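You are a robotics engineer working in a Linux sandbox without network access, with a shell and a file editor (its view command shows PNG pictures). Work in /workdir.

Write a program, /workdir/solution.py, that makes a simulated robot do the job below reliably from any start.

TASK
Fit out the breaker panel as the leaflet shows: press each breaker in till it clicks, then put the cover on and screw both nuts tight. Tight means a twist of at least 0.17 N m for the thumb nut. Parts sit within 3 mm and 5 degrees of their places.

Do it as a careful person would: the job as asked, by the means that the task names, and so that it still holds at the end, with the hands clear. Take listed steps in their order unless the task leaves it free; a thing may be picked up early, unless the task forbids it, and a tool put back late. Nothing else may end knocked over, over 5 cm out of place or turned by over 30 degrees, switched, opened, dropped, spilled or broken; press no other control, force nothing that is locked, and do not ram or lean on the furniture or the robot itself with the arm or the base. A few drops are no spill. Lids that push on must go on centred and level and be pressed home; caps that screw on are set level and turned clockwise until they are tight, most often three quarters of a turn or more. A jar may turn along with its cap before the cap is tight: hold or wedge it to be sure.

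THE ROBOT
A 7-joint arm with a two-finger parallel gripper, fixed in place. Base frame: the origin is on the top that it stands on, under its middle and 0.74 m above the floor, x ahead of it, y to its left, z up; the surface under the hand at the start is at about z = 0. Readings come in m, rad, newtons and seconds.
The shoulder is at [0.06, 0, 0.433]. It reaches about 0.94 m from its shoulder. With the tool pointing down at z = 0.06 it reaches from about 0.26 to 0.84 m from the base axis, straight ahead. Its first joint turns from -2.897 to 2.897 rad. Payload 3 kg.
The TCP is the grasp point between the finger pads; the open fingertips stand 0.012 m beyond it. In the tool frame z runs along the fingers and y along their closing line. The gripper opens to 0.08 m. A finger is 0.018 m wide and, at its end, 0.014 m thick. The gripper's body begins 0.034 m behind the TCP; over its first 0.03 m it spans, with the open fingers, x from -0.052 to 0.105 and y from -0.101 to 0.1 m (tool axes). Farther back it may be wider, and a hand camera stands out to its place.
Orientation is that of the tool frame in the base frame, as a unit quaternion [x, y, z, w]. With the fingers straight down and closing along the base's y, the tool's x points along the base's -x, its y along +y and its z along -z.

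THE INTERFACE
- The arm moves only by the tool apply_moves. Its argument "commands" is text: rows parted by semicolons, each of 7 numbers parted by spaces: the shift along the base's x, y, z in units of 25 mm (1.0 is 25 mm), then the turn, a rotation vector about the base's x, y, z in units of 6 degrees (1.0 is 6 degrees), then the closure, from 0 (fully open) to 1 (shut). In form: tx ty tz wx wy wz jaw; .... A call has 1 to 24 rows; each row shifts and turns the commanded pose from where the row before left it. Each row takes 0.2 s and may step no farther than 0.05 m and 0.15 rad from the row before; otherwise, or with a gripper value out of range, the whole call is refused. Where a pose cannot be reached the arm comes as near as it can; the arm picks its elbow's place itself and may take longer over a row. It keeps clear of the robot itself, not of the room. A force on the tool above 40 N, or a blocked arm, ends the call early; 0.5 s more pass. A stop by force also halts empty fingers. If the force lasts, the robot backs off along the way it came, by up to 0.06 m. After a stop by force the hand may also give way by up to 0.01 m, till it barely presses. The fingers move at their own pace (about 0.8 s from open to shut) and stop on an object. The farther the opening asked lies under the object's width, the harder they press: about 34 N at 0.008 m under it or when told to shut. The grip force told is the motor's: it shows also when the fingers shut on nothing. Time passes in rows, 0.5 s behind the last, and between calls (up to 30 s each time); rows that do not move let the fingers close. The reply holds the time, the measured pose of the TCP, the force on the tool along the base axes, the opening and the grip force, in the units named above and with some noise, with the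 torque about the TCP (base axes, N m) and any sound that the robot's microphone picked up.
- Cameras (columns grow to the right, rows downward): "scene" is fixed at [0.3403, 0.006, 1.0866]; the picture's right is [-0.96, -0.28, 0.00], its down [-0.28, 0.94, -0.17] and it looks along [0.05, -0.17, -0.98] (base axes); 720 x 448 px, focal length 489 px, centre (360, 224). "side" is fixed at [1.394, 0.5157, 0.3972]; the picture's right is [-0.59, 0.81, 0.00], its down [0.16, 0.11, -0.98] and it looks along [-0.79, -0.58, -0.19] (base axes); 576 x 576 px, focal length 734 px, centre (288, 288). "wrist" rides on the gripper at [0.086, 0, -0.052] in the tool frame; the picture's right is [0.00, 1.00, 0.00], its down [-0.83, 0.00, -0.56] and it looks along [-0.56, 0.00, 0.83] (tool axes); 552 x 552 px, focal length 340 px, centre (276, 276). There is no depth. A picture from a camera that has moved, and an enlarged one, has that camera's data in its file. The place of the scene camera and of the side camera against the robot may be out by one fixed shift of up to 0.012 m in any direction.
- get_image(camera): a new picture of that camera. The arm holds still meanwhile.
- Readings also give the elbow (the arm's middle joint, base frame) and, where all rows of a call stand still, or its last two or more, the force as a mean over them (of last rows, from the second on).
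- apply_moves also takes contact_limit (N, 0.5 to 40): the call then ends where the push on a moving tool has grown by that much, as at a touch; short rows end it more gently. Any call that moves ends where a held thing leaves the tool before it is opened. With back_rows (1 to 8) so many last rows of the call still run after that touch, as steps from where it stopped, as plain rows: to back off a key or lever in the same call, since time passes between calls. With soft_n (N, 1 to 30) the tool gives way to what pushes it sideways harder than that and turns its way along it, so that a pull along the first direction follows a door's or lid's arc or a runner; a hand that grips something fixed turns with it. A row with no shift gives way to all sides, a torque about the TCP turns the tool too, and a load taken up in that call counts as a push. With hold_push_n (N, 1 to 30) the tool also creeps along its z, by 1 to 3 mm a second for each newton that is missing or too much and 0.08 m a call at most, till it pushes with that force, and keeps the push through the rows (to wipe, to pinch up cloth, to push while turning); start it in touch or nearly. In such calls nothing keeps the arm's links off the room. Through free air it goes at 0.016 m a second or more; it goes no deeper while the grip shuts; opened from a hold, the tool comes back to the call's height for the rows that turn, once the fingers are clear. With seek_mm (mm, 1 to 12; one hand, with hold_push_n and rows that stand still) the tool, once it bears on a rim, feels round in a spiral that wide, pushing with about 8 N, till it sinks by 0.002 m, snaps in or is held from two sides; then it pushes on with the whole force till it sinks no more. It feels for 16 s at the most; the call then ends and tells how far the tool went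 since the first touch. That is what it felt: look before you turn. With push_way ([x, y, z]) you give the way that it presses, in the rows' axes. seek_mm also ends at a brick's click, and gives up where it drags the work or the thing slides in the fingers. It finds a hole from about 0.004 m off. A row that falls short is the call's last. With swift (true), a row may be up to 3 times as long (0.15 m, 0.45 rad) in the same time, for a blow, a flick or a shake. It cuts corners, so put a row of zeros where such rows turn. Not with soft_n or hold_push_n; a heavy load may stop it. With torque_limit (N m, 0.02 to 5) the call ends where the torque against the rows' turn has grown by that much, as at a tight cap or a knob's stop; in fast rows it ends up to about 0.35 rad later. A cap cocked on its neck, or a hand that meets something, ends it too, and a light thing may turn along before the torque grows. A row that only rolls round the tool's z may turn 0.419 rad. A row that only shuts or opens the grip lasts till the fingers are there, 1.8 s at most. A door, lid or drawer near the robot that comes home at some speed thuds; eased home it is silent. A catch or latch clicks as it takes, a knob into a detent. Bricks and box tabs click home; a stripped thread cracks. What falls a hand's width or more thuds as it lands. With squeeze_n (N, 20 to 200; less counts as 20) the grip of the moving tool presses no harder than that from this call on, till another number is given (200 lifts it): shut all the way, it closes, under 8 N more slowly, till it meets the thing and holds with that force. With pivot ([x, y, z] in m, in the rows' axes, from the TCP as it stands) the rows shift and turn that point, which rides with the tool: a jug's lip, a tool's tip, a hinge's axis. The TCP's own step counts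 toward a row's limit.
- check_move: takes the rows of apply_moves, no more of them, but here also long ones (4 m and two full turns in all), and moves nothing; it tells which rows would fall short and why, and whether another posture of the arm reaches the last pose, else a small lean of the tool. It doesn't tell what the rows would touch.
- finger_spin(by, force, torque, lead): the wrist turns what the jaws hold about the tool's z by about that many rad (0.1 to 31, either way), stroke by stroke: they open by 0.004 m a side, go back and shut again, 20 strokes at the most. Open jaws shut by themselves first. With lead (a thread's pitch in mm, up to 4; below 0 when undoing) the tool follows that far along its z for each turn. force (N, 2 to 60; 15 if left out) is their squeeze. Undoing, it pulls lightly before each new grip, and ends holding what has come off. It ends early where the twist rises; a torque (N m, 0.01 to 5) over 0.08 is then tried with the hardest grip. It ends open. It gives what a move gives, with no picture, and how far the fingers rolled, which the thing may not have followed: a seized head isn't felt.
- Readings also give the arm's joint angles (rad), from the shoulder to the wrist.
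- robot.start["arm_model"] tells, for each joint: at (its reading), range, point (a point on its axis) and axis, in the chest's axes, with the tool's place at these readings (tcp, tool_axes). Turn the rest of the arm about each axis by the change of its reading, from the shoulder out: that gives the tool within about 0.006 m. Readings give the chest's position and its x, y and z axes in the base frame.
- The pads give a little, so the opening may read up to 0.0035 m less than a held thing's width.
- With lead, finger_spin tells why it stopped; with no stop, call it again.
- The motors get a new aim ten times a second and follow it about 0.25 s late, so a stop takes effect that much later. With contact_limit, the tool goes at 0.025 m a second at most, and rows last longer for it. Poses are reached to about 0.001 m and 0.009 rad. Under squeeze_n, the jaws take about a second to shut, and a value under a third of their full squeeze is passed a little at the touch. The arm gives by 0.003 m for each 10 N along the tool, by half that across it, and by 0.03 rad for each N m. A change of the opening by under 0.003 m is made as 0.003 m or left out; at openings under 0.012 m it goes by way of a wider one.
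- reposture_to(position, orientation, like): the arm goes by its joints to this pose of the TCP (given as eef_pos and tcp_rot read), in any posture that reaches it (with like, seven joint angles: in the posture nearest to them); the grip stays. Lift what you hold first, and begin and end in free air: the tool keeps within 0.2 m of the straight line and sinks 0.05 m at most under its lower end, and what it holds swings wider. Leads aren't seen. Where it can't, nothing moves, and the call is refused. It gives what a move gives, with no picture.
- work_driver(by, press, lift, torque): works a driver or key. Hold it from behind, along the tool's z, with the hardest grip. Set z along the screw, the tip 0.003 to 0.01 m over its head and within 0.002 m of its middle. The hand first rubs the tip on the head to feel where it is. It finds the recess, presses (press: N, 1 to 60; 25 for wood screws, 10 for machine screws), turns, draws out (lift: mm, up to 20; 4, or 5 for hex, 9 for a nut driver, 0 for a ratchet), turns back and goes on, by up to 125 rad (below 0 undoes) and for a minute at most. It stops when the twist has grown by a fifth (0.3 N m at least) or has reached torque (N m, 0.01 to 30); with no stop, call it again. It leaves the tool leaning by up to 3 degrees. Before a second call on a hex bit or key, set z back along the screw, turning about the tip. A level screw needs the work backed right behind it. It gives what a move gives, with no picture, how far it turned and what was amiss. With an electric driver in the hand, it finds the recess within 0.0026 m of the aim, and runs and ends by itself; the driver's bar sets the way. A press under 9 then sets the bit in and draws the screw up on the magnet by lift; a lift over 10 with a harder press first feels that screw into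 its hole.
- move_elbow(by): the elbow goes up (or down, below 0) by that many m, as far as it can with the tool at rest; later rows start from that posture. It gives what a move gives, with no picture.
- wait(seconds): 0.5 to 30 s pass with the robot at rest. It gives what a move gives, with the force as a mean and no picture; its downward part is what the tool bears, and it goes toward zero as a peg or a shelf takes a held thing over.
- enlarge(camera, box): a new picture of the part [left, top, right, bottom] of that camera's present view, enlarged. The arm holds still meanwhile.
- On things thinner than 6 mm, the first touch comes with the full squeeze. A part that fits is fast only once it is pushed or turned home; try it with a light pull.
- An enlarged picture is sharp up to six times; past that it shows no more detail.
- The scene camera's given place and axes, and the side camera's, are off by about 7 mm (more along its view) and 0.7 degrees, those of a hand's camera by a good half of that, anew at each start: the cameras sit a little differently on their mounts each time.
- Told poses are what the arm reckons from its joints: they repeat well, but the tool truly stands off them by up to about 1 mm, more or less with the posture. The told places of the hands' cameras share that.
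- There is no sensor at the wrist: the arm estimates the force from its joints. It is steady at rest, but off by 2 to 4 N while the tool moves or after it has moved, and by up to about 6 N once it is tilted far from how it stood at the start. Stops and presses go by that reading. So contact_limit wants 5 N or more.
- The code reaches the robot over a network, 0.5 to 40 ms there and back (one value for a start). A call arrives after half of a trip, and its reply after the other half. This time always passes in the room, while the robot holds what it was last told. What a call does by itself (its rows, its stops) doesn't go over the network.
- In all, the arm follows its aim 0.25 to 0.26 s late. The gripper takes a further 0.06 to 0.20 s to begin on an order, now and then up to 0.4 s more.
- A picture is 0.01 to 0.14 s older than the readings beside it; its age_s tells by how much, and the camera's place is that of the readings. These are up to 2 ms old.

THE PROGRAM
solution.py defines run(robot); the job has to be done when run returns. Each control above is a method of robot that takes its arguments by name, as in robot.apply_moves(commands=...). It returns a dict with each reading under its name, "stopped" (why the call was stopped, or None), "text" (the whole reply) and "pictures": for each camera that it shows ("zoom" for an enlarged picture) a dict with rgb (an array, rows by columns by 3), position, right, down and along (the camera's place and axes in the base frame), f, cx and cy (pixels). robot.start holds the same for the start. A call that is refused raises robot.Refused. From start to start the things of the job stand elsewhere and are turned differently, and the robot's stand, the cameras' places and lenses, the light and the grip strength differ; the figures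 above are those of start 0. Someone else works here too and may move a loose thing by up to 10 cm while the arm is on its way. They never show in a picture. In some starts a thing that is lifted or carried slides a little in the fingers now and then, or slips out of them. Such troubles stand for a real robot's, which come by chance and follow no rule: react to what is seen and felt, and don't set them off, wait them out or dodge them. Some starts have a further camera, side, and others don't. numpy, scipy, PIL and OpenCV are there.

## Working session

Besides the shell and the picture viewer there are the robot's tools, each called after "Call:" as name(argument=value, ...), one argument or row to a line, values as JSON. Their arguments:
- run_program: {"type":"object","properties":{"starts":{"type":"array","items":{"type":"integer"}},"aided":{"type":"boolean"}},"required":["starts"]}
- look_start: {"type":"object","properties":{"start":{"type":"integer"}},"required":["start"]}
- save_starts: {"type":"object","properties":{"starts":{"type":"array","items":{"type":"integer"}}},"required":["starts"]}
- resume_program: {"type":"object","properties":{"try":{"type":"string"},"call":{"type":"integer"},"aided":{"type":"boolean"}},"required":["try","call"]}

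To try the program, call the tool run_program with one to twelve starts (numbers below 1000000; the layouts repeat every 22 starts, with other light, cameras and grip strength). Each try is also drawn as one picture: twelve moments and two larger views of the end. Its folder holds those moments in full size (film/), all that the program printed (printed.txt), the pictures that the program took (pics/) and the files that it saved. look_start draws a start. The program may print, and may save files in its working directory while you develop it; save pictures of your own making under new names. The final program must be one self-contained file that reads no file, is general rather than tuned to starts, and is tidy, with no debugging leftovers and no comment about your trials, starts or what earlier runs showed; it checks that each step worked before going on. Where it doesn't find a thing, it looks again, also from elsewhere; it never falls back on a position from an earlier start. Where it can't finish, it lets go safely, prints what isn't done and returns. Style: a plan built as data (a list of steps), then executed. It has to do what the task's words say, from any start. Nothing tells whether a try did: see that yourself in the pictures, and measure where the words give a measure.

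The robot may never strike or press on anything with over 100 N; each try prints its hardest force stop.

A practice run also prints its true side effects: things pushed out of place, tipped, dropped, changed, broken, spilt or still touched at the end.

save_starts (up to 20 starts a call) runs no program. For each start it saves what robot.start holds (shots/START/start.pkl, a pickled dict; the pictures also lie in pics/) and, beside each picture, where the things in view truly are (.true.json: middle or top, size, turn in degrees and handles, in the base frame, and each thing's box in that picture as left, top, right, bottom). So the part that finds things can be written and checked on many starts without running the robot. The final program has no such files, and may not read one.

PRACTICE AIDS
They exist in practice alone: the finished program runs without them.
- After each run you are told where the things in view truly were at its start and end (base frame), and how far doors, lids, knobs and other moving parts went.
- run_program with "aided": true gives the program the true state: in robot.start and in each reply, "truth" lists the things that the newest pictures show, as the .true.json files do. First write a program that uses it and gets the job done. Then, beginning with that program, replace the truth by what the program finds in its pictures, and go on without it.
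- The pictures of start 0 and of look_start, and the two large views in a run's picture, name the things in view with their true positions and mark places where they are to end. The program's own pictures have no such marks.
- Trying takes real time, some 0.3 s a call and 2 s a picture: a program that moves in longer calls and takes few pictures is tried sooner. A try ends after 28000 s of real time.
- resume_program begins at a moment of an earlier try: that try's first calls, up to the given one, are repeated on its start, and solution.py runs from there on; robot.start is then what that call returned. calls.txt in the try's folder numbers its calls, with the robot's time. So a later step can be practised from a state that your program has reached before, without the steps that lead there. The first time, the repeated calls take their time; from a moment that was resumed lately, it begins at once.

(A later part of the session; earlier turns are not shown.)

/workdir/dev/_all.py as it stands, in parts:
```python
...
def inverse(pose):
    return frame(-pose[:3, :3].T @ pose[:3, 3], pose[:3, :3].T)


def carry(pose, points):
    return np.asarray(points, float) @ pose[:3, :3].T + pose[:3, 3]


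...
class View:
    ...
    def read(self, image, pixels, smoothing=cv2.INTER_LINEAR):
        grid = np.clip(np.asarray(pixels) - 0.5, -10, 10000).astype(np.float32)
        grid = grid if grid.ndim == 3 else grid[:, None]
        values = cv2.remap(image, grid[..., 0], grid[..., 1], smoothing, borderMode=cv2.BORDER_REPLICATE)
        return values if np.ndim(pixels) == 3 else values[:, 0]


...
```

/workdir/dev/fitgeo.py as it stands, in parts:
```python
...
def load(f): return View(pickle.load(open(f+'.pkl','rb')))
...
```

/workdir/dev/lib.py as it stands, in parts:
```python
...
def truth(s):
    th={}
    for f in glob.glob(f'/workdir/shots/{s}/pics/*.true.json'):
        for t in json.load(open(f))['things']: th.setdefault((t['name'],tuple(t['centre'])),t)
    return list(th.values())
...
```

```bash
cd /workdir; cat src/c_vision.py src/d_find.py
```

```text
# ---------------------------------------------------------------- pictures and edge fitting

def hidden(points, eye, solids):
    """Which points lie behind one of the boxes, seen from the eye."""
    solids = np.asarray(solids)
    way = eye - points
    way = np.where(np.abs(way) < 1e-9, 1e-9, way)[:, None]
    low = (solids[:, 0] + 0.3 * MM - points[:, None]) / way
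    high = (solids[:, 1] - 0.3 * MM - points[:, None]) / way
    enter, leave = np.minimum(low, high).max(2), np.maximum(low, high).min(2)
    return ((enter < leave) & (leave > 0) & (enter < 1)).any(1)


def ramp(value, low, high):
    return np.clip((value - low) / (high - low), 0, 1)


class View:
    """A picture, its camera, and the things that block its sight as (pose, boxes)."""

    def __init__(self, picture, mount=None, blinds=()):
        self.rgb = np.asarray(picture["rgb"])
        self.size = np.array(self.rgb.shape[1::-1])
        self.focal = float(picture["f"])
        self.centre = np.array([picture["cx"], picture["cy"]], float)
        axes = np.array([picture["right"], picture["down"], picture["along"]]).T
        self.told = frame(picture["position"], Rotation.from_matrix(axes).as_matrix())
        self.pose = self.told if mount is None else self.told @ mount
        self.blinds = list(blinds)
        smooth = cv2.GaussianBlur(self.rgb.astype(np.float32), (0, 0), 0.7)
        self.tone = np.sqrt(smooth + 8)
        red, green, blue = np.log(smooth + 12).transpose(2, 0, 1)
        # Lightness, red against blue, and green against both: a colour cast only shifts these.
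        self.tint = np.dstack([(red + green + blue) / 3, red - blue, 2 * green - red - blue])

    @property
    def eye(self):
        return self.pose[:3, 3]

    def project(self, points):
        local = carry(inverse(self.pose), points)
        return self.centre + self.focal * local[..., :2] / np.maximum(local[..., 2:], 1e-4)

    def on_level(self, pixels, z):
        pixels = np.asarray(pixels, float)
        rays = np.concatenate([(pixels - self.centre) / self.focal, np.ones(pixels.shape[:-1] + (1,))], -1)
        rays = rays @ self.pose[:3, :3].T
        return self.eye + rays * (z - self.eye[2]) / np.minimum(rays[..., 2:], -1e-3)

    def scale(self, point):
        """Pixels to the metre at that point."""
        return self.focal / max((point - self.eye) @ self.pose[:3, 2], 0.02)

    def shows(self, points, blinds=(), border=2):
        pixels = self.project(points)
        seen = ((pixels > border) & (pixels < self.size - border)).all(-1)
        for pose, solids in [*self.blinds, *blinds]:
            back = inverse(pose)
            seen &= ~hidden(carry(back, points), carry(back, self.eye), solids)
        return seen

    def read(self, image, pixels, smoothing=cv2.INTER_LINEAR):
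        grid = np.clip(np.asarray(pixels) - 0.5, -10, 10000).astype(np.float32)
        grid = grid if grid.ndim == 3 else grid[:, None]
        values = cv2.remap(image, grid[..., 0], grid[..., 1], smoothing, borderMode=cv2.BORDER_REPLICATE)
        return values if np.ndim(pixels) == 3 else values[:, 0]


def match_edges(view, shape, pose, reach, blinds):
    """Points on the model's visible edges with the picture's edge that lies within reach of each."""
    edges = carry(pose, shape.edges)
    ends = view.project(edges)
    counts = np.clip(np.linalg.norm(ends[:, 1] - ends[:, 0], axis=1) / 4, 1, 70).astype(int)
    which = np.repeat(np.arange(len(edges)), counts)
    share = np.concatenate([(np.arange(n) + 0.5) / n for n in counts])[:, None]
    span = edges[which, 1] - edges[which, 0]
    points = edges[which, 0] + share * span
    seen = view.shows(points, [(pose, shape.solids), *blinds], reach + 2)
    points, span = points[seen], span[seen]
    if len(points) < 8:
        return None
    pixels = view.project(points)
    along = view.project(points + 1e-3 * span) - pixels
    along /= np.linalg.norm(along, axis=1, keepdims=True) + 1e-12
    across = along[:, ::-1] * [-1, 1]
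    steps = np.arange(-reach - 1, reach + 1.01, 0.5)
    track = pixels[:, None] + steps[:, None] * across[:, None]
    profile = sum(view.read(view.tone, track + side * along[:, None], cv2.INTER_CUBIC) for side in (-1.3, 0, 1.3))
    slope = np.linalg.norm(profile[:, 2:] - profile[:, :-2], axis=2) / 3
    inner, steps = slope[:, 1:-1], steps[2:-2]
    merit = np.sqrt(inner) * np.exp(-(steps / reach) ** 2) * (inner >= slope[:, :-2]) * (inner > slope[:, 2:])
    best, rows = merit.argmax(1), np.arange(len(points))
    before, peak, after = slope[rows, best], slope[rows, best + 1], slope[rows, best + 2]
    offset = steps[best] + np.clip(0.25 * (before - after) / np.minimum(before - 2 * peak + after, -1e-6), -0.5, 0.5)
    weight = ramp(peak, 0.1, 0.45) * (merit.max(1) > 0)
    return carry(inverse(pose), points), pixels + offset[:, None] * across, across, weight


def edge_errors(view, pose, matches):
    """Misses in pixels, and how they change as the thing or the camera shifts and turns."""
    model, found, across, _ = matches
    points = carry(pose, model)
    local = carry(inverse(view.pose), points)
    flat_on = local[:, :2] / local[:, 2:]
    miss = ((view.centre + view.focal * flat_on - found) * across).sum(1)
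    pull = np.column_stack([across, -(across * flat_on).sum(1)]) * view.focal / local[:, 2:]
    in_base = pull @ view.pose[:3, :3].T
    return (miss, np.hstack([in_base, np.cross(points - pose[:3, 3], in_base)]),
            -np.hstack([pull, np.cross(local, pull)]))


def nudged(pose, six):
    """The pose shifted and turned about its own origin, along the base's axes."""
    return frame(pose[:3, 3] + six[:3], twist(six)[:3, :3] @ pose[:3, :3])


@dataclass
class Fit:
    pose: np.ndarray
    support: float = 0.0     # share of the visible model edges that the picture confirms
    points: int = 0


def leeway(slide, spin, rise=0.3 * MM, tilt=0.2 * DEG):
    return np.array([slide, slide, rise, tilt, tilt, spin])


def fit(views, shape, start, slack, blinds=(), reach=4 * MM):
    """Move a model onto the edges in the pictures; slack is how far the start may be off."""
    change, result = np.zeros(6), Fit(start)
    for share in (1, 0.7, 0.45, 0.3, 0.2, 0.1, 0):
        pose = nudged(start, change)
        reaches = [np.clip(round(share * reach * v.scale(pose[:3, 3])), 2, 30) for v in views]
        found = [(v, r, match_edges(v, shape, pose, r, blinds)) for v, r in zip(views, reaches)]
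        found = [entry for entry in found if entry[2]]
        if not found:
            return Fit(start)
        for _ in range(3):
            normal, pull, hits = np.diag(4 / slack ** 2), 4 * change / slack ** 2, []
            for view, pixels, matches in found:
                miss, by_pose, _ = edge_errors(view, nudged(start, change), matches)
                weight = matches[3] / (1 + (miss / (0.3 * pixels)) ** 2)
                normal = normal + by_pose.T @ (by_pose * weight[:, None])
                pull = pull + by_pose.T @ (weight * miss)
                hits.append(matches[3] * (np.abs(miss) < max(0.9, 0.4 * MM * view.scale(pose[:3, 3]))))
            change = change - np.linalg.solve(normal, pull)
        hits = np.concatenate(hits)
        result = Fit(nudged(start, change), hits.mean(), len(hits))
    return result


def calibrate(views, panel):
    """The wrist camera's place on its mount and the panel's pose, from views of the panel."""
    stiffness = 4 / np.r_[leeway(0.05, 0.2, 1.5 * MM, 0.25 * DEG), [3 * MM] * 2, 5 * MM, [0.4 * DEG] * 3,
                          np.tile([0.1 * MM] * 3 + [0.02 * DEG] * 3, len(views))] ** 2
    state = np.zeros(len(stiffness))
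    cameras = [fit([view], PANEL, panel, leeway(0.02, 0.1, 0.01, 1 * DEG), reach=8 * MM) for view in views]
    for view, single in zip(views, cameras):
        view.matches = match_edges(view, PANEL, single.pose, 2, ()) if single.support > 0.5 else None
    for spread in (30, 10, 3, 1, 0.5, 0.5, 0.5):
        normal, pull = np.diag(stiffness), stiffness * state
        for k, view in enumerate(views):
            if view.matches:
                own = slice(12 + 6 * k, 18 + 6 * k)
                view.pose = view.told @ twist(state[6:12] + state[own])
                miss, by_pose, by_camera = edge_errors(view, nudged(panel, state[:6]), view.matches)
                slopes = np.zeros((len(miss), len(state)))
                slopes[:, :6], slopes[:, 6:12], slopes[:, own] = by_pose, by_camera, by_camera
                weight = view.matches[3] / (1 + (miss / spread) ** 2)
                normal += slopes.T @ (slopes * weight[:, None])
                pull += slopes.T @ (weight * miss)
        state -= np.linalg.solve(normal, pull)
    return twist(state[6:12]), nudged(panel, state[:6]), sum(bool(view.matches) for view in views)


# ---------------------------------------------------------------- finding things

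LIGHT, WARM, GREEN = range(3)


def likely_places(view, z, centre, size, merit, count):
    """The best poses on a level for a pattern; merit(patch) scores it from the mean tints of rectangles."""
    step = 4 * MM
    ticks = np.arange(-size / 2, size / 2, step)
    grid = np.dstack([*np.meshgrid(ticks, ticks), np.zeros((len(ticks),) * 2)])
    found = []
    for yaw in np.arange(0, 360, 4) * DEG:
        level = flat(centre[0], centre[1], yaw, z)
        pixels = view.project(carry(level, grid))
        plan = view.read(view.tint, pixels)

        def patch(x0, x1, y0, y1):
            mean = cv2.blur(plan, (int((x1 - x0) * MM / step) | 1, int((y1 - y0) * MM / step) | 1))
            return np.roll(mean, (-round((y0 + y1) / 2 * MM / step), -round((x0 + x1) / 2 * MM / step)), (0, 1))

        score = np.where(((pixels > 0) & (pixels < view.size)).all(-1), merit(patch), -9)
        for _ in range(2):
            row, column = np.unravel_index(score.argmax(), score.shape)
            found.append((score[row, column], level @ shift(ticks[column], ticks[row], -z)))
            score[max(row - 10, 0):row + 10, max(column - 10, 0):column + 10] = -9
    places = []
    for _, pose in sorted(found, key=lambda entry: -entry[0]):
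        if len(places) < count and not any(near(pose, other, 15 * MM, 15 * DEG) for other in places):
            places.append(pose)
    return places


def panel_merit(patch):
    """A copper strip on a dark tray."""
    scores = []
    for x0, x1 in ((-98, -32), (-32, 32), (32, 98)):
        strip, tray, rail = patch(x0, x1, 20, 30), patch(x0, x1, -16, 12), patch(x0, x1, 37, 43)
        scores.append(np.minimum(strip[..., WARM] - np.maximum(tray[..., WARM], rail[..., WARM]), 0.6)
                      + 0.3 * np.clip(strip[..., LIGHT] - tray[..., LIGHT], -1, 0.5)
                      + 0.3 * np.clip(patch(x0, x1, -70, -46)[..., LIGHT] - tray[..., LIGHT], -1, 0.3))
    ends = np.maximum(patch(-118, -106, 20, 30)[..., WARM], patch(106, 118, 20, 30)[..., WARM])
    return np.mean(scores, 0) + 0.5 * np.min(scores, 0) + 0.3 * np.minimum(patch(-98, 98, 20, 30)[..., WARM] - ends, 0.5)


def cover_merit(patch):
    """A grey plate with a yellow sticker, a black handle and a white strip."""
    plate = (patch(-110, -30, -72, -32) + patch(-110, 110, 46, 74)) / 2
    sticker, handle, strip = patch(50, 100, -65, -45), patch(-16, 16, -57, -47), patch(-98, 98, 29, 37)
    return (np.minimum(sticker[..., GREEN] - plate[..., GREEN], 0.7)
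            + 0.5 * np.minimum(sticker[..., WARM] - plate[..., WARM], 1)
            + np.minimum(plate[..., LIGHT] - handle[..., LIGHT], 0.5)
            + 1.5 * np.minimum(strip[..., LIGHT] - plate[..., LIGHT], 0.3)
            - np.abs(strip[..., WARM] - plate[..., WARM]) / 2)


def best_fit(fits):
    return max(fits, key=lambda result: result.support * min(result.points, 100), default=Fit(np.eye(4)))


def find_panel(view):
    centre = view.on_level(view.centre, 0)
    places = likely_places(view, TRAY_Z, centre, 1.5, panel_merit, 5)
    return best_fit(fit([view], PANEL, place @ shift(x), leeway(0.03, 0.1, 8 * MM, 0.7 * DEG), reach=7 * MM)
                    for place in places for x in (-8 * MM, 0, 8 * MM))


def find_cover(view, around, blinds):
    places = likely_places(view, COVER_REST_Z + PLATE, around, 0.9, cover_merit, 4)
    return best_fit(fit([view], COVER, place @ shift(z=COVER_REST_Z), leeway(0.03, 0.1, 3 * MM, 1 * DEG), blinds, 8 * MM)
                    for place in places)


def find_leaflet(view, panel):
    """The leaflet behind the panel, by its eight dark drawings on light paper."""
    middles = np.array([(x, y, 0) for x in (-152, -51, 51, 152) for y in (58, 196)]) * MM
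    drawings = middles[:, None] + np.array([(-22, 0, 0), (0, 0, 0), (22, 0, 0), (0, -14, 0), (0, 14, 0)]) * MM
    paper = middles[:, None] + np.array([(-25, -44, 0), (20, -44, 0), (-20, 45, 0), (-46, -30, 0), (46, 30, 0)]) * MM
    poses = np.array([panel @ flat(x, y, yaw) @ LEAFLET_LEAN for x, y, yaw in product(
        np.arange(-0.24, 0.24, 0.012), np.arange(0.09, 0.3, 0.008), np.arange(-24, 25, 3) * DEG)])
    light = cv2.GaussianBlur(view.tint[..., LIGHT], (0, 0), 2)

    def lightness(points):
        spots = np.einsum("nij,kj->nki", poses[:, :3, :3], points.reshape(-1, 3)) + poses[:, None, :3, 3]
        return view.read(light, view.project(spots)).reshape(len(poses), 8, -1).mean(2)

    score = np.clip(lightness(paper) - lightness(drawings), -1, 0.4).sum(1)
    return best_fit(fit([view], LEAFLET, poses[k], leeway(0.03, 0.1, 3 * MM), [(panel, PANEL.solids)], 8 * MM)
                    for k in np.argsort(-score)[:12])
```

```bash
cd /workdir; cat src/e_arm.py; cat dev/lib.py; cat dev/exlib.py; cat dev/mont.py
```

```text
# ---------------------------------------------------------------- clearances and the arm's geometry

FAR = 40 * MM            # clearances are not told apart beyond this
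FULL_GAP = 80 * MM
TIP = 10 * MM            # the fingertips beyond the TCP
CAMERA = frame((0.086, 0, -0.052), np.array([Y, (-0.826, 0, -0.563), (-0.563, 0, 0.826)]).T)
DOWN = turn(Y, np.pi)    # fingers straight down, the camera on the base's -x side
PALM = [box(-21, 21, -102, 102, -70, -35), box(-25, 25, -104, 106, -135, -70), box(-46, 46, -46, 46, -170, -100),
        box(-45, 45, -92, 0, -150, -105), box(-53, -29, -18, 18, -84, -45), box(74, 108, -16, 16, -86, -48),
        box(25, 80, -10, 10, -102, -72)]
FIXTURES = [box(-1500, 1500, -1500, 1500, -100, 0), box(-1500, 1500, -1500, 1500, 930, 1000),     # table, cameras
            box(-210, 152, -122, 236, 0, 103), box(-100, 138, -100, 100, 100, 245),                # pedestal, foot
            box(-15, 135, -75, 75, 245, 500), box(-205, -125, 155, 235, 100, 1000)]                # column, pole


def fingers(gap, widest=None):
    """The two fingers at this gap, or all that they sweep between it and the widest."""
    inner, outer = gap / MM / 2, (widest or gap) / MM / 2
    return [box(-half, half, *sorted((side * (inner + near_side), side * (outer + far_side))), z0, z1)
            for side in (-1, 1) for half, near_side, far_side, z0, z1 in
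            ((9, 0, 14.5, -8, 7), (6.5, 0, 14.5, 7, TIP / MM), (10.5, 8, 26, -35, -8))]


def spread(solids):
    """Boxes as poses of their middles and half sizes."""
    solids = np.asarray(solids)
    poses = np.tile(np.eye(4), (len(solids), 1, 1))
    poses[:, :3, 3] = solids.mean(1)
    return poses, (solids[:, 1] - solids[:, 0]) / 2


class Obstacles:
    """Boxes in the room, given as (pose, boxes)."""

    def __init__(self, things):
        self.poses = np.concatenate([pose @ spread(solids)[0] for pose, solids in things])
        self.half = np.concatenate([spread(solids)[1] for _, solids in things])

    def distances(self, points):
        local = np.einsum("nki,kij->nkj", points[:, None] - self.poses[:, :3, 3], self.poses[:, :3, :3])
        return np.linalg.norm(np.maximum(np.abs(local) - self.half, 0), axis=2)

    def clearance(self, poses, solids, grip=np.eye(4)):
        """For each pose, how far at least the boxes that ride on it stay from the obstacles."""
        poses = np.reshape(poses, (-1, 4, 4))
        if len(poses) > 400:
            return np.concatenate([self.clearance(poses[k:k + 400], solids, grip) for k in range(0, len(poses), 400)])
        own, half = spread(solids)
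        riding = (poses[:, None] @ (grip @ own)).reshape(-1, 4, 4)
        half = np.tile(half, (len(poses), 1))
        mine, theirs = np.nonzero(self.distances(riding[:, :3, 3]) < np.linalg.norm(half, axis=1)[:, None] + FAR)
        a, b, back = half[mine], self.half[theirs], riding[mine, :3, :3].transpose(0, 2, 1)
        axes = back @ self.poses[theirs, :3, :3]
        offset = np.einsum("nij,nj->ni", back, self.poses[theirs, :3, 3] - riding[mine, :3, 3])
        size = np.abs(axes)
        gaps = [np.abs(offset) - a - np.einsum("nij,nj->ni", size, b),
                np.abs(np.einsum("nij,ni->nj", axes, offset)) - b - np.einsum("nij,ni->nj", size, a)]
        for i, j, k in ((0, 1, 2), (1, 2, 0), (2, 0, 1)):
            reach = (a[:, [j]] * size[:, k] + a[:, [k]] * size[:, j]
                     + np.roll(b, -1, 1) * np.roll(size[:, i], -2, 1) + np.roll(b, -2, 1) * np.roll(size[:, i], -1, 1))
            gap = np.abs(offset[:, [k]] * axes[:, j] - offset[:, [j]] * axes[:, k]) - reach
            length = np.sqrt(np.maximum(1 - axes[:, i] ** 2, 1e-9))
            gaps.append(np.where(length > 0.01, gap / length, -1))
        result = np.full(len(poses), FAR)
        np.minimum.at(result, mine // len(own), np.hstack(gaps).max(1))
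        return result


class Arm:
    """Forward and inverse kinematics, for many postures at a time."""

    def __init__(self, start):
        model = start["arm_model"]
        chest = frame(start["chest position"], np.transpose(start["chest axes"]))
        self.rest = np.array(model["at"])
        self.low, self.high = np.transpose(model["range"]) + [[0.1], [-0.1]]
        self.low[3] = 0.62      # short of the outstretched elbow
        self.points = carry(chest, model["point"])
        self.axes = np.array([unit(chest[:3, :3] @ axis) for axis in model["axis"]])
        self.tool = chest @ frame(model["tcp"], Rotation.from_matrix(np.transpose(model["tool_axes"])).as_matrix())
        elbow, wrist, head = self.points[[3, 4, 6]]
        hinge, forearm, side, spindle = self.axes[3:]
        balls = [(3, elbow + k * hinge, 0.07) for k in (-0.05, 0.05)]
        balls += [(4, wrist - k * forearm, 0.065) for k in (0.36, 0.29, 0.22)]
        balls += [(4, wrist - k * forearm + 0.07 * side, 0.058) for k in (0.15, 0.08, 0)]
        balls += [(5, wrist, 0.06), (5, (wrist + head) / 2, 0.058)]
        balls += [(5, head + k * spindle, 0.052) for k in (-0.03, 0.03)]
        self.ball_links, self.ball_centres, self.ball_radii = map(np.array, zip(*balls))

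    def links(self, joints):
        changes = np.reshape(joints, (-1, 7)) - self.rest
        turns = Rotation.from_rotvec((changes[..., None] * self.axes).reshape(-1, 3)).as_matrix().reshape(-1, 7, 3, 3)
        links = np.tile(np.eye(4), (len(changes), 7, 1, 1))
        links[..., :3, :3] = turns
        links[..., :3, 3] = self.points - np.einsum("nkij,kj->nki", turns, self.points)
        for k in range(1, 7):
            links[:, k] = links[:, k - 1] @ links[:, k]
        return links

    def tools(self, joints):
        return self.links(joints)[:, 6] @ self.tool

    def clearance(self, joints, obstacles):
        links = self.links(joints)[:, self.ball_links]
        centres = np.einsum("nkij,kj->nki", links[..., :3, :3], self.ball_centres) + links[..., :3, 3]
        gaps = obstacles.distances(centres.reshape(-1, 3)).min(1).reshape(len(links), -1) - self.ball_radii
        return gaps.min(1)

    def strain(self, joints):
        """How awkward postures are: near a stop, or with the elbow swung out."""
        room = np.minimum(joints - self.low, self.high - joints)
        return (np.maximum(1 - room / 0.35, 0) ** 2).sum(-1) + 0.6 * joints[..., 2] ** 2

    def solve(self, goals, seeds, steps=60, relax=1.0):
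        """Postures for the goals, and whether each is reached; relax draws them to easy ones."""
        joints = np.array(seeds, float).reshape(-1, 7)
        goals = np.reshape(goals, (-1, 4, 4))
        for step in range(steps + 1):
            links = self.links(joints)
            tools = links[:, 6] @ self.tool
            swing = rotation_vector(goals[:, :3, :3] @ tools[:, :3, :3].transpose(0, 2, 1))
            error = np.hstack([goals[:, :3, 3] - tools[:, :3, 3], 0.25 * swing])
            if step == steps:
                return joints, np.linalg.norm(error, axis=1) < 0.5 * MM
            axes = np.einsum("nkij,kj->nki", links[..., :3, :3], self.axes)
            points = np.einsum("nkij,kj->nki", links[..., :3, :3], self.points) + links[..., :3, 3]
            slopes = np.dstack([np.cross(axes, tools[:, None, :3, 3] - points), 0.25 * axes])
            wish = 0.3 * (np.maximum(self.low + 0.35 - joints, 0) - np.maximum(joints - self.high + 0.35, 0))
            wish[:, 2] -= 0.1 * joints[:, 2]
            wish *= relax * (step < steps - 12)
            free = np.ones_like(joints)
            for _ in range(2):
                moving = slopes * free[..., None]
                rest = error - np.einsum("nki,nk->ni", moving, wish)
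                square = moving.transpose(0, 2, 1) @ moving + 1e-4 * np.eye(6)
                change = free * wish + (moving @ np.linalg.solve(square, rest[..., None]))[..., 0]
                free *= ~((joints <= self.low) & (change < 0) | (joints >= self.high) & (change > 0))
            change /= np.maximum(np.abs(change).max(1, keepdims=True) / 0.35, 1)
            joints = np.clip(joints + change, self.low, self.high)

    def postures(self, goals, obstacles, room=15 * MM):
        """The easiest clear posture for each goal and its strain, which is infinite where there is none."""
        goals = np.reshape(goals, (-1, 4, 4))
        seeds = np.array([(0, 0.3, 0, 2.2, roll, 0.9, spin) for roll in (0, -1.5, 1.5) for spin in (-2.3, 0.7)])
        seeds = np.tile(seeds, (len(goals), 1, 1))
        wrists = goals[:, :3, 3] - 0.2 * goals[:, :3, 2] - self.points[0]
        seeds[..., 0] = np.arctan2(wrists[:, 1], wrists[:, 0])[:, None]
        joints, reached = self.solve(np.repeat(goals, seeds.shape[1], 0), seeds)
        reached &= self.clearance(joints, obstacles) > room
        strain = np.where(reached, self.strain(joints), np.inf).reshape(len(goals), -1)
        return joints.reshape(len(goals), -1, 7)[np.arange(len(goals)), strain.argmin(1)], strain.min(1)

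    def follow(self, joints, goal):
        """The postures along the tool's straight way to the goal, or None if it can't be followed."""
        start, path = self.tools(joints)[0], [np.asarray(joints, float)]
        distance, angle = apart(start, goal)
        count = int(max(distance / 0.02, angle / 0.1)) + 1
        for k in range(count):
            step, reached = self.solve(between(start, goal, (k + 1) / count), path[-1], 8, 0)
            if not reached[0] or np.abs(step[0] - path[-1]).max() > 0.45:
                return None
            path.append(step[0])


import glob,pickle,json,os,time
import numpy as np
np.set_printoptions(precision=3,suppress=True,linewidth=200)
exec(compile(''.join(open(f).read() for f in sorted(glob.glob('/workdir/src/*.py'))),'/workdir/dev/_all.py','exec'))
open('/workdir/dev/_all.py','w').write(''.join(open(f).read() for f in sorted(glob.glob('/workdir/src/*.py'))))
def start(s): return pickle.load(open(f'/workdir/shots/{s}/start.pkl','rb'))
def truth(s):
    th={}
    for f in glob.glob(f'/workdir/shots/{s}/pics/*.true.json'):
        for t in json.load(open(f))['things']: th.setdefault((t['name'],tuple(t['centre'])),t)
    return list(th.values())
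def overlay(view,items,im=None,scale=1):
    if im is None: im=cv2.resize(view.rgb[...,::-1].copy(),None,fx=scale,fy=scale,interpolation=cv2.INTER_CUBIC)
    for shape,pose in items:
        m=match_edges(view,shape,pose,2,())
        if not m: continue
        u=view.project(carry(pose,m[0]))
        for p,q,w in zip(u,m[1],m[3]):
            c=(0,255,0) if w>0.3 and np.linalg.norm(p-q)<1 else (255,0,255)
            cv2.rectangle(im,(int(p[0]*scale),int(p[1]*scale)),(int(p[0]*scale),int(p[1]*scale)+1),c,-1)
    return im
import numpy as np, cv2, time
from scipy.spatial.transform import Rotation as Rot
def unit(v):
    v=np.asarray(v,float); return v/np.linalg.norm(v)
def down(yaw):
    return Rot.from_euler('z',yaw,degrees=True).as_matrix()@np.diag([-1.,1,-1])
class A:
    def __init__(s,robot):
        s.r=robot; s.last=robot.start; s.jaw=0.0
        s.p=np.array(s.last['eef_pos']); s.R=Rot.from_quat(s.last['tcp_rot']).as_matrix()
    def sync(s):
        s.p=np.array(s.last['eef_pos']); s.R=Rot.from_quat(s.last['tcp_rot']).as_matrix()
    def go(s,p=None,R=None,jaw=None,step=0.04,turn=0.12,hold=1,**kw):
        p=s.p if p is None else np.array(p,float); R=s.R if R is None else R
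        if jaw is not None: s.jaw=jaw
        d=p-s.p; w=Rot.from_matrix(R@s.R.T).as_rotvec()
        n=int(max(1,np.ceil(np.linalg.norm(d)/step),np.ceil(np.linalg.norm(w)/turn)))
        row=' '.join('%.5f'%x for x in [*(d/n/0.025),*(np.degrees(w)/n/6),s.jaw])
        rows=[row]*n+['0 0 0 0 0 0 %.4f'%s.jaw]*hold
        while rows:
            s.last=s.r.apply_moves(commands='; '.join(rows[:24]),**kw); rows=rows[24:]
            if s.last['stopped']:
                print('STOP',s.last['text']); s.sync(); return s.last
        s.p=p; s.R=R
        return s.last
    def camto(s,c,R):
        s.go(np.array(c)-R@np.array([0.086,0,-0.052]),R)
def lookR(along,right):
    a=unit(along); y=unit(np.array(right)-a*np.dot(a,right)); d=np.cross(a,y)
    Ct=np.array([[0,1,0],[-0.8255,0,-0.5644],[-0.5644,0,0.8255]])
    return np.array([y,d,a]).T@Ct
import pickle
SAVED=[]
def proj(pic,P):
    d=np.asarray(P,float)-pic['position']
    z=d@pic['along']
    return np.stack([pic['cx']+pic['f']*(d@pic['right'])/z,pic['cy']+pic['f']*(d@pic['down'])/z],-1)
def snap(a,name,P=None,size=None,cam='wrist'):
    r=a.r.get_image(camera=cam); pic=r['pictures'][cam]
    if P is not None:
        u=proj(pic,P); h=pic['f']*size/2/np.dot(np.array(P)-pic['position'],pic['along'])
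        H,W=pic['rgb'].shape[:2]
        h=min(h,H/2)
        u=np.clip(u,h,[W-h,H-h])
        r=a.r.enlarge(camera=cam,box=[int(u[0]-h),int(u[1]-h),int(u[0]+h),int(u[1]+h)]); pic=r['pictures']['zoom']
    d=dict(pic); l=a.last; d['eef']=l['eef_pos']; d['rot']=l['tcp_rot']; d['q']=l['joint angles']; d['gap']=l['finger_gap']; d['truth']=r.get('truth')
    pickle.dump(d,open(name+'.pkl','wb')); cv2.imwrite(name+'.png',pic['rgb'][...,::-1])
    return pic
def view(a,name,P,az,el,dist,size,flip=False):
    az=np.radians(az); el=np.radians(el)
    o=np.array([np.cos(az)*np.cos(el),np.sin(az)*np.cos(el),np.sin(el)])
    right=np.array([-np.sin(az),np.cos(az),0])*(-1 if flip else 1)
    R=lookR(-o,right); p=np.array(P)+o*dist-R@np.array([0.086,0,-0.052])
    a.go([a.p[0],a.p[1],max(a.p[2],0.3)],hold=0)
    try:
        a.last=a.r.reposture_to(position=[float(p[0]),float(p[1]),max(float(p[2]),0.3)],orientation=[float(x) for x in Rot.from_matrix(R).as_quat()]); a.sync()
    except Exception as e:
        print(name,'refused',e); return
    a.go(p,R,hold=2)
    print(name,a.last['eef_pos'],p.round(3),a.last['joint angles'])
    snap(a,name,P,size)
import sys
from PIL import Image, ImageDraw
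out=sys.argv[1]; cols=int(sys.argv[2]); fs=sys.argv[3:]
ims=[Image.open(f).convert('RGB') for f in fs]
w=max(i.width for i in ims); h=max(i.height for i in ims)
rows=(len(ims)+cols-1)//cols
im=Image.new('RGB',(w*cols,h*rows))
for k,i in enumerate(ims):
    im.paste(i,((k%cols)*w,(k//cols)*h)); ImageDraw.Draw(im).text(((k%cols)*w+3,(k//cols)*h+3),fs[k].split('/')[-1],fill=(255,255,0))
im.save(out)
```

View /workdir/start0/pics/000_scene.png

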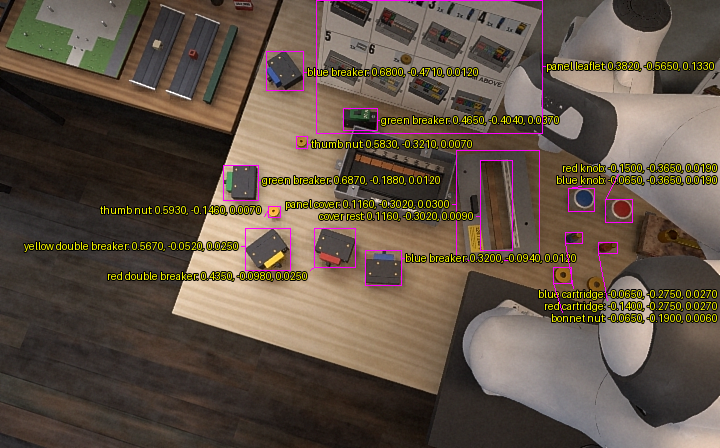

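```bash
cd /workdir; ls runs/006_start0 runs/007_start0 v | head -150; cat shots/0/pics/*scene*.true.json | head -c 3500
```

```text
runs/006_start0:
blue_0.pkl
blue_0.png
blue_270.pkl
blue_270.png
blue_90.pkl
blue_90.png
blue_top.pkl
blue_top.png
calls.txt
cover_45_50.pkl
cover_45_50.png
cover_90_90.pkl
cover_90_90.png
film
film.png
green_obl.pkl
green_obl.png
green_top.pkl
green_top.png
hand0.pkl
hand0.png
hand1.pkl
hand1.png
hand2.pkl
hand2.png
hand2f.pkl
hand2f.png
nut.pkl
nut.png
panel_180_55.pkl
panel_180_55.png
panel_45_55.pkl
panel_45_55.png
panel_90_55.pkl
panel_90_55.png
panel_90_90.pkl
panel_90_90.png
pics
printed.txt
red_0.pkl
red_0.png
red_180.pkl
red_180.png
red_270.pkl
red_270.png
red_90.pkl
red_90.png
red_top.pkl
red_top.png
solution.py

runs/007_start0:
c0.pkl
c0.png
c0_w.pkl
c0_w.png
c1.pkl
c1.png
c1_w.pkl
c1_w.png
c2.pkl
c2.png
c2_w.pkl
c2_w.png
c3.pkl
c3.png
c3_w.pkl
c3_w.png
c4.pkl
c4.png
c4_w.pkl
c4_w.png
calls.txt
d0.pkl
d0.png
d0_w.pkl
d0_w.png
d1.pkl
d1.png
d1_w.pkl
d1_w.png
d2.pkl
d2.png
d2_w.pkl
d2_w.png
d3.pkl
d3.png
d3_w.pkl
d3_w.png
d4.pkl
d4.png
d4_w.pkl
d4_w.png
film
film.png
p0.pkl
p0.png
p0_w.pkl
p0_w.png
p1.pkl
p1.png
p1_w.pkl
p1_w.png
p2.pkl
p2.png
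p2_w.pkl
p2_w.png
p3.pkl
p3.png
p3_w.pkl
p3_w.png
p4.pkl
p4.png
p4_w.pkl
p4_w.png
p5.pkl
p5.png
p5_w.pkl
p5_w.png
p6.pkl
p6.png
p6_w.pkl
p6_w.png
pics
printed.txt
solution.py
touch.pkl
touch.png
touchw.pkl
touchw.png

v:
blue0.png
blue1.png
blue2.png
blue3.png
cover0.png
cover1.png
cover2.png
cover3.png
cover4.png
cover5.png
cover6.png
cover7.png
cover8.png
cover9.png
m.png
m2.png
panel0.png
{"time_s": 0.0, "things": [{"name": "panel cover", "centre": [0.116, -0.302, 0.03], "size": [0.242, 0.16, 0.024], "yaw": 111.0, "tilt": 0, "foot_top_z": [0.018, 0.042], "box": [456, 150, 539, 260]}, {"name": "red double breaker", "centre": [0.435, -0.098, 0.025], "size": [0.05, 0.076, 0.074], "yaw": 114.0, "tilt": 90, "foot_top_z": [0.0, 0.05], "box": [314, 228, 355, 267]}, {"name": "green breaker", "centre": [0.465, -0.404, 0.037], "size": [0.025, 0.076, 0.074], "yaw": -79.0, "tilt": 0, "foot_top_z": [0.0, 0.074], "box": [343, 108, 377, 130]}, {"name": "blue breaker", "centre": [0.68, -0.471, 0.012], "size": [0.025, 0.076, 0.074], "yaw": 77.0, "tilt": 90, "foot_top_z": [0.0, 0.025], "box": [266, 51, 303, 90]}, {"name": "green breaker", "centre": [0.687, -0.188, 0.012], "size": [0.025, 0.076, 0.074], "yaw": 42.0, "tilt": 90, "foot_top_z": [0.0, 0.025], "box": [223, 165, 258, 200]}, {"name": "yellow double breaker", "centre": [0.567, -0.052, 0.025], "size": [0.05, 0.076, 0.074], "yaw": 170.0, "tilt": 90, "foot_top_z": [0.0, 0.05], "box": [245, 228, 290, 270]}, {"name": "blue breaker", "centre": [0.32, -0.094, 0.012], "size": [0.025, 0.076, 0.074], "yaw": -50.0, "tilt": 90, "foot_top_z": [0.0, 0.025], "box": [365, 250, 401, 285]}, {"name": "thumb nut", "centre": [0.583, -0.321, 0.007], "size": [0.025, 0.025, 0.014], "yaw": 131.0, "tilt": 0, "foot_top_z": [0.0, 0.014], "box": [296, 136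, 307, 148]}, {"name": "thumb nut", "centre": [0.593, -0.146, 0.007], "size": [0.025, 0.025, 0.014], "yaw": 66.0, "tilt": 0, "foot_top_z": [0.0, 0.014], "box": [268, 206, 280, 217]}, {"name": "cover rest", "centre": [0.116, -0.302, 0.009], "size": [0.11, 0.236, 0.018], "yaw": -159.0, "tilt": 0, "foot_top_z": [0.0, 0.018], "box": [480, 160, 512, 250]}, {"name": "blue knob", "centre": [-0.065, -0.365, 0.019], "size": [0.047, 0.047, 0.037], "yaw": 0.0, "tilt": 0, "foot_top_z": [0.0, 0.037], "box": [568, 188, 594, 211]}, {"name": "blue cartridge", "centre": [-0.065, -0.275, 0.027], "size": [0.026, 0.02, 0.054], "yaw": -110.0, "tilt": 0, "foot_top_z": [0.0, 0.054], "box": [565, 232, 582, 243]}, {"name": "panel leaflet", "centre": [0.382, -0.565, 0.133], "size": [0.42, 0.193, 0.265], "yaw": 179.0, "tilt": 0, "foot_top_z": [0.0, 0.265], "box": [316, 0, 542, 133]}, {"name": "red knob", "centre": [-0.15, -0.365, 0.019], "size": [0.047, 0.047, 0.037], "yaw": 0.0, "tilt": 0, "foot_top_z": [0.0, 0.037], "box": [605, 199, 632, 222]}, {"name": "red cartridge", "centre": [-0.14, -0.275, 0.027], "size": [0.026, 0.02, 0.054], "yaw": -160.0, "tilt": 0, "foot_top_z": [0.0, 0.054], "box": [598, 242, 617, 253]}, {"name": "bonnet nut", "centre": [-0.065, -0.19, 0.006], "size": [0.035, 0.035, 0.012], "yaw": 0.0, "tilt": 0, "foot_top_z": [0.0, 0.012], "box": [553, 267, 571, 283]}]}
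```

```bash
cd /workdir; python3 dev/mont.py v/m.png 3 runs/006_start0/{blue_top,blue_0,red_90,green_obl,nut,panel_90_55}.png; python3 dev/mont.py v/m2.png 3 runs/007_start0/{p0_w,p3_w,c0_w,d0_w,d2_w,touchw}.png
```

```text
(no output)
```

View /workdir/v/m.png

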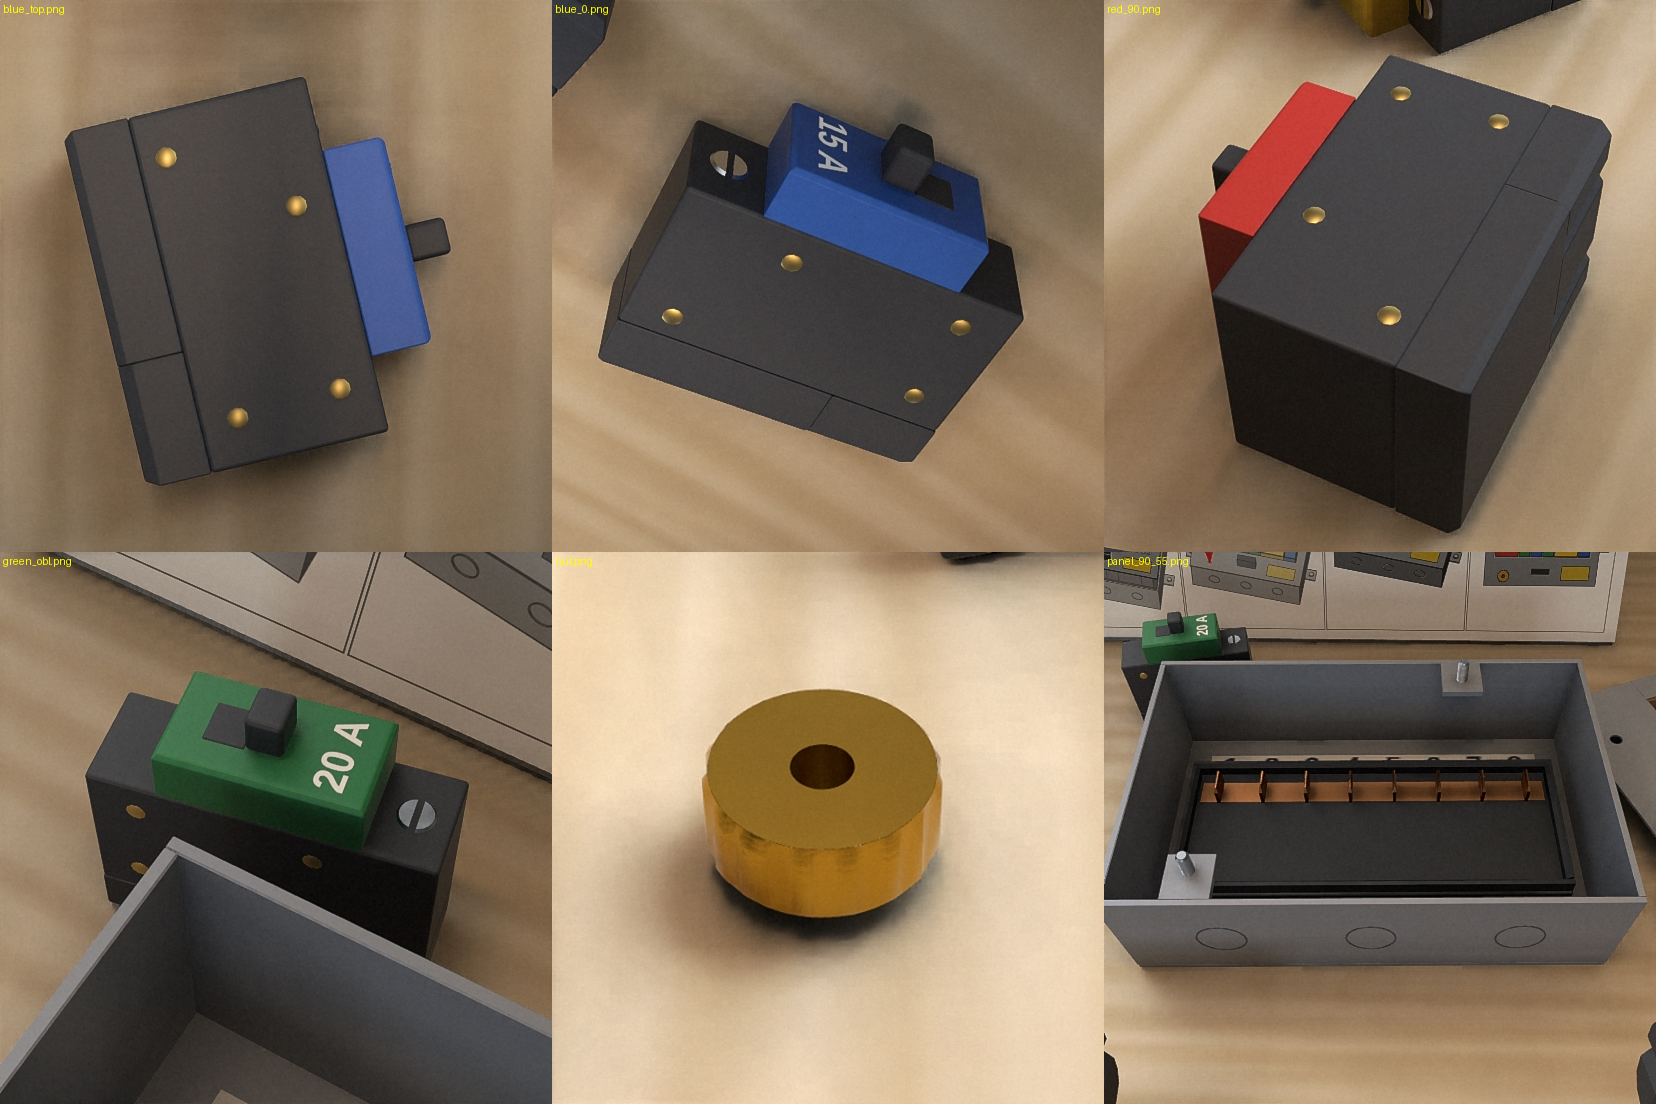

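View /workdir/v/m2.png

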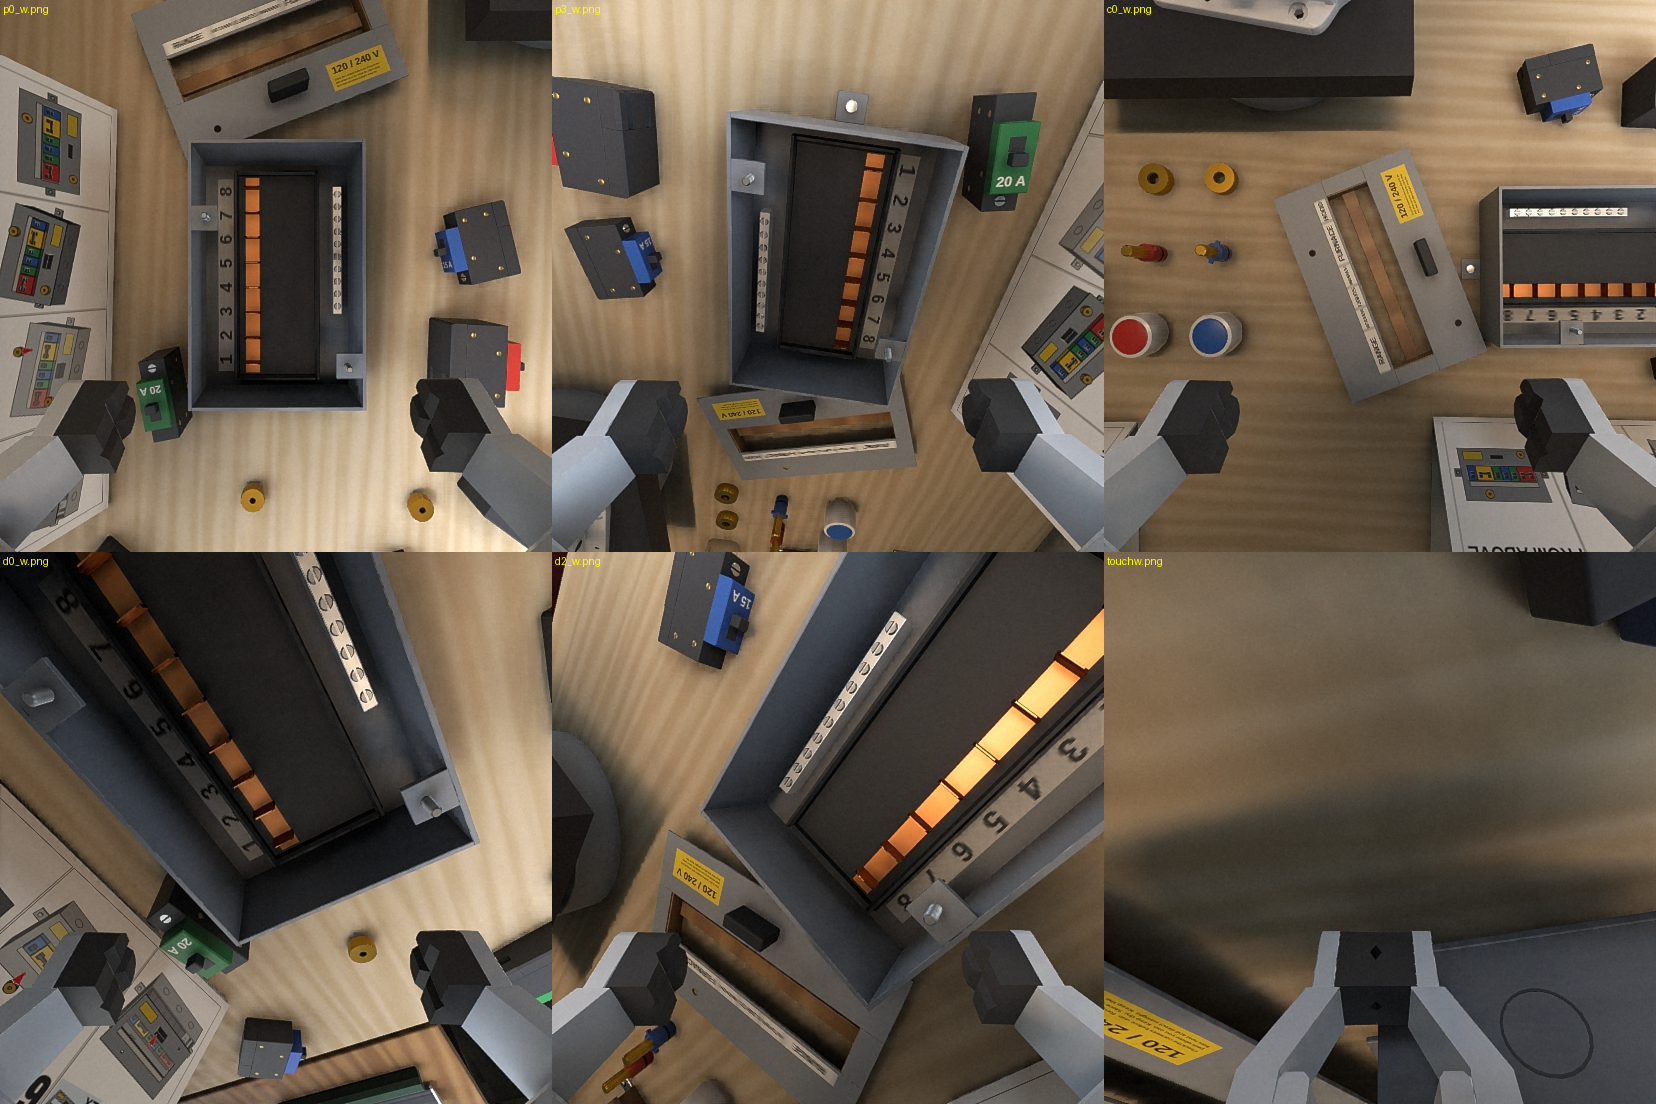

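```bash
cd /workdir; cat > dev/t_things.py <<'E'
exec(open('/workdir/dev/lib.py').read())
P=pickle.load(open('dev/panels.pkl','rb'))
print(type(P), list(P)[:3] if isinstance(P,dict) else len(P))
import collections
D=collections.defaultdict(list)
for s in range(22):
    if s==8: continue
    p=P[s]; p=p if isinstance(p,np.ndarray) else p[0]
    for t in truth(s):
        c=carry(inverse(p),t['centre']); D[t['name']].append([s,*c[:2],t['foot_top_z'][0],t['foot_top_z'][1],*t['size']])
for k,v in D.items():
    v=np.array(v); print(k,len(v),'X',v[:,1].min().round(2),v[:,1].max().round(2),'Y',v[:,2].min().round(2),v[:,2].max().round(2),'z',v[:,3].min(),v[:,4].max(),v[0,5:])
E
python3 dev/t_things.py; cat runs/007_start0/calls.txt | head -8 | cut -c1-300; cat shots/0/pics/000_wrist.json
```

```text
<class 'dict'> [0, 1, 2]
panel cover 21 X 0.2 0.29 Y -0.11 0.05 z 0.018 0.042 [0.242 0.16  0.024]
red double breaker 21 X -0.38 -0.09 Y -0.24 0.16 z 0.0 0.05 [0.05  0.076 0.074]
green breaker 42 X -0.35 0.04 Y -0.3 0.17 z 0.0 0.074 [0.025 0.076 0.074]
blue breaker 42 X -0.38 0.03 Y -0.27 0.17 z 0.0 0.074 [0.025 0.076 0.074]
yellow double breaker 21 X -0.32 0.14 Y -0.25 0.11 z 0.0 0.05 [0.05  0.076 0.074]
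thumb nut 42 X -0.27 0.15 Y -0.28 0.14 z 0.0 0.014 [0.025 0.025 0.014]
cover rest 13 X 0.2 0.29 Y -0.11 0.05 z 0.0 0.018 [0.11  0.236 0.018]
blue knob 5 X 0.41 0.43 Y 0.06 0.1 z 0.0 0.037 [0.047 0.047 0.037]
blue cartridge 6 X 0.41 0.43 Y -0.03 0.01 z 0.0 0.054 [0.026 0.02  0.054]
panel leaflet 13 X -0.03 0.11 Y 0.21 0.29 z 0.0 0.265 [0.42  0.193 0.265]
red knob 2 X 0.5 0.52 Y 0.06 0.1 z 0.0 0.037 [0.047 0.047 0.037]
red cartridge 2 X 0.49 0.51 Y -0.03 0.01 z 0.0 0.054 [0.026 0.02  0.054]
bonnet nut 4 X 0.41 0.43 Y -0.11 -0.08 z 0.0 0.012 [0.035 0.035 0.012]
1 2.0 s apply_moves
2 3.7 s apply_moves
3 5.0 s apply_moves
4 5.1 s get_image
5 5.1 s get_image
6 5.1 s enlarge
7 6.9 s apply_moves
8 8.2 s apply_moves
{"position": [0.0322, -0.4213, 0.3397], "right": [-0.0008, 1.0, 0.0004], "down": [0.8255, 0.0004, 0.5644], "along": [0.5644, 0.0007, -0.8255], "f": 340.4, "cx": 276.0, "cy": 276.0, "age_s": 0.031}
```

```bash
cd /workdir; python3 dev/mont.py v/m.png 3 shots/{1,3,8,11,13,15}/pics/*scene.png; python3 dev/mont.py v/m2.png 3 $(ls shots/*/pics/*side.png | head -6)
```

```text
(no output)
```

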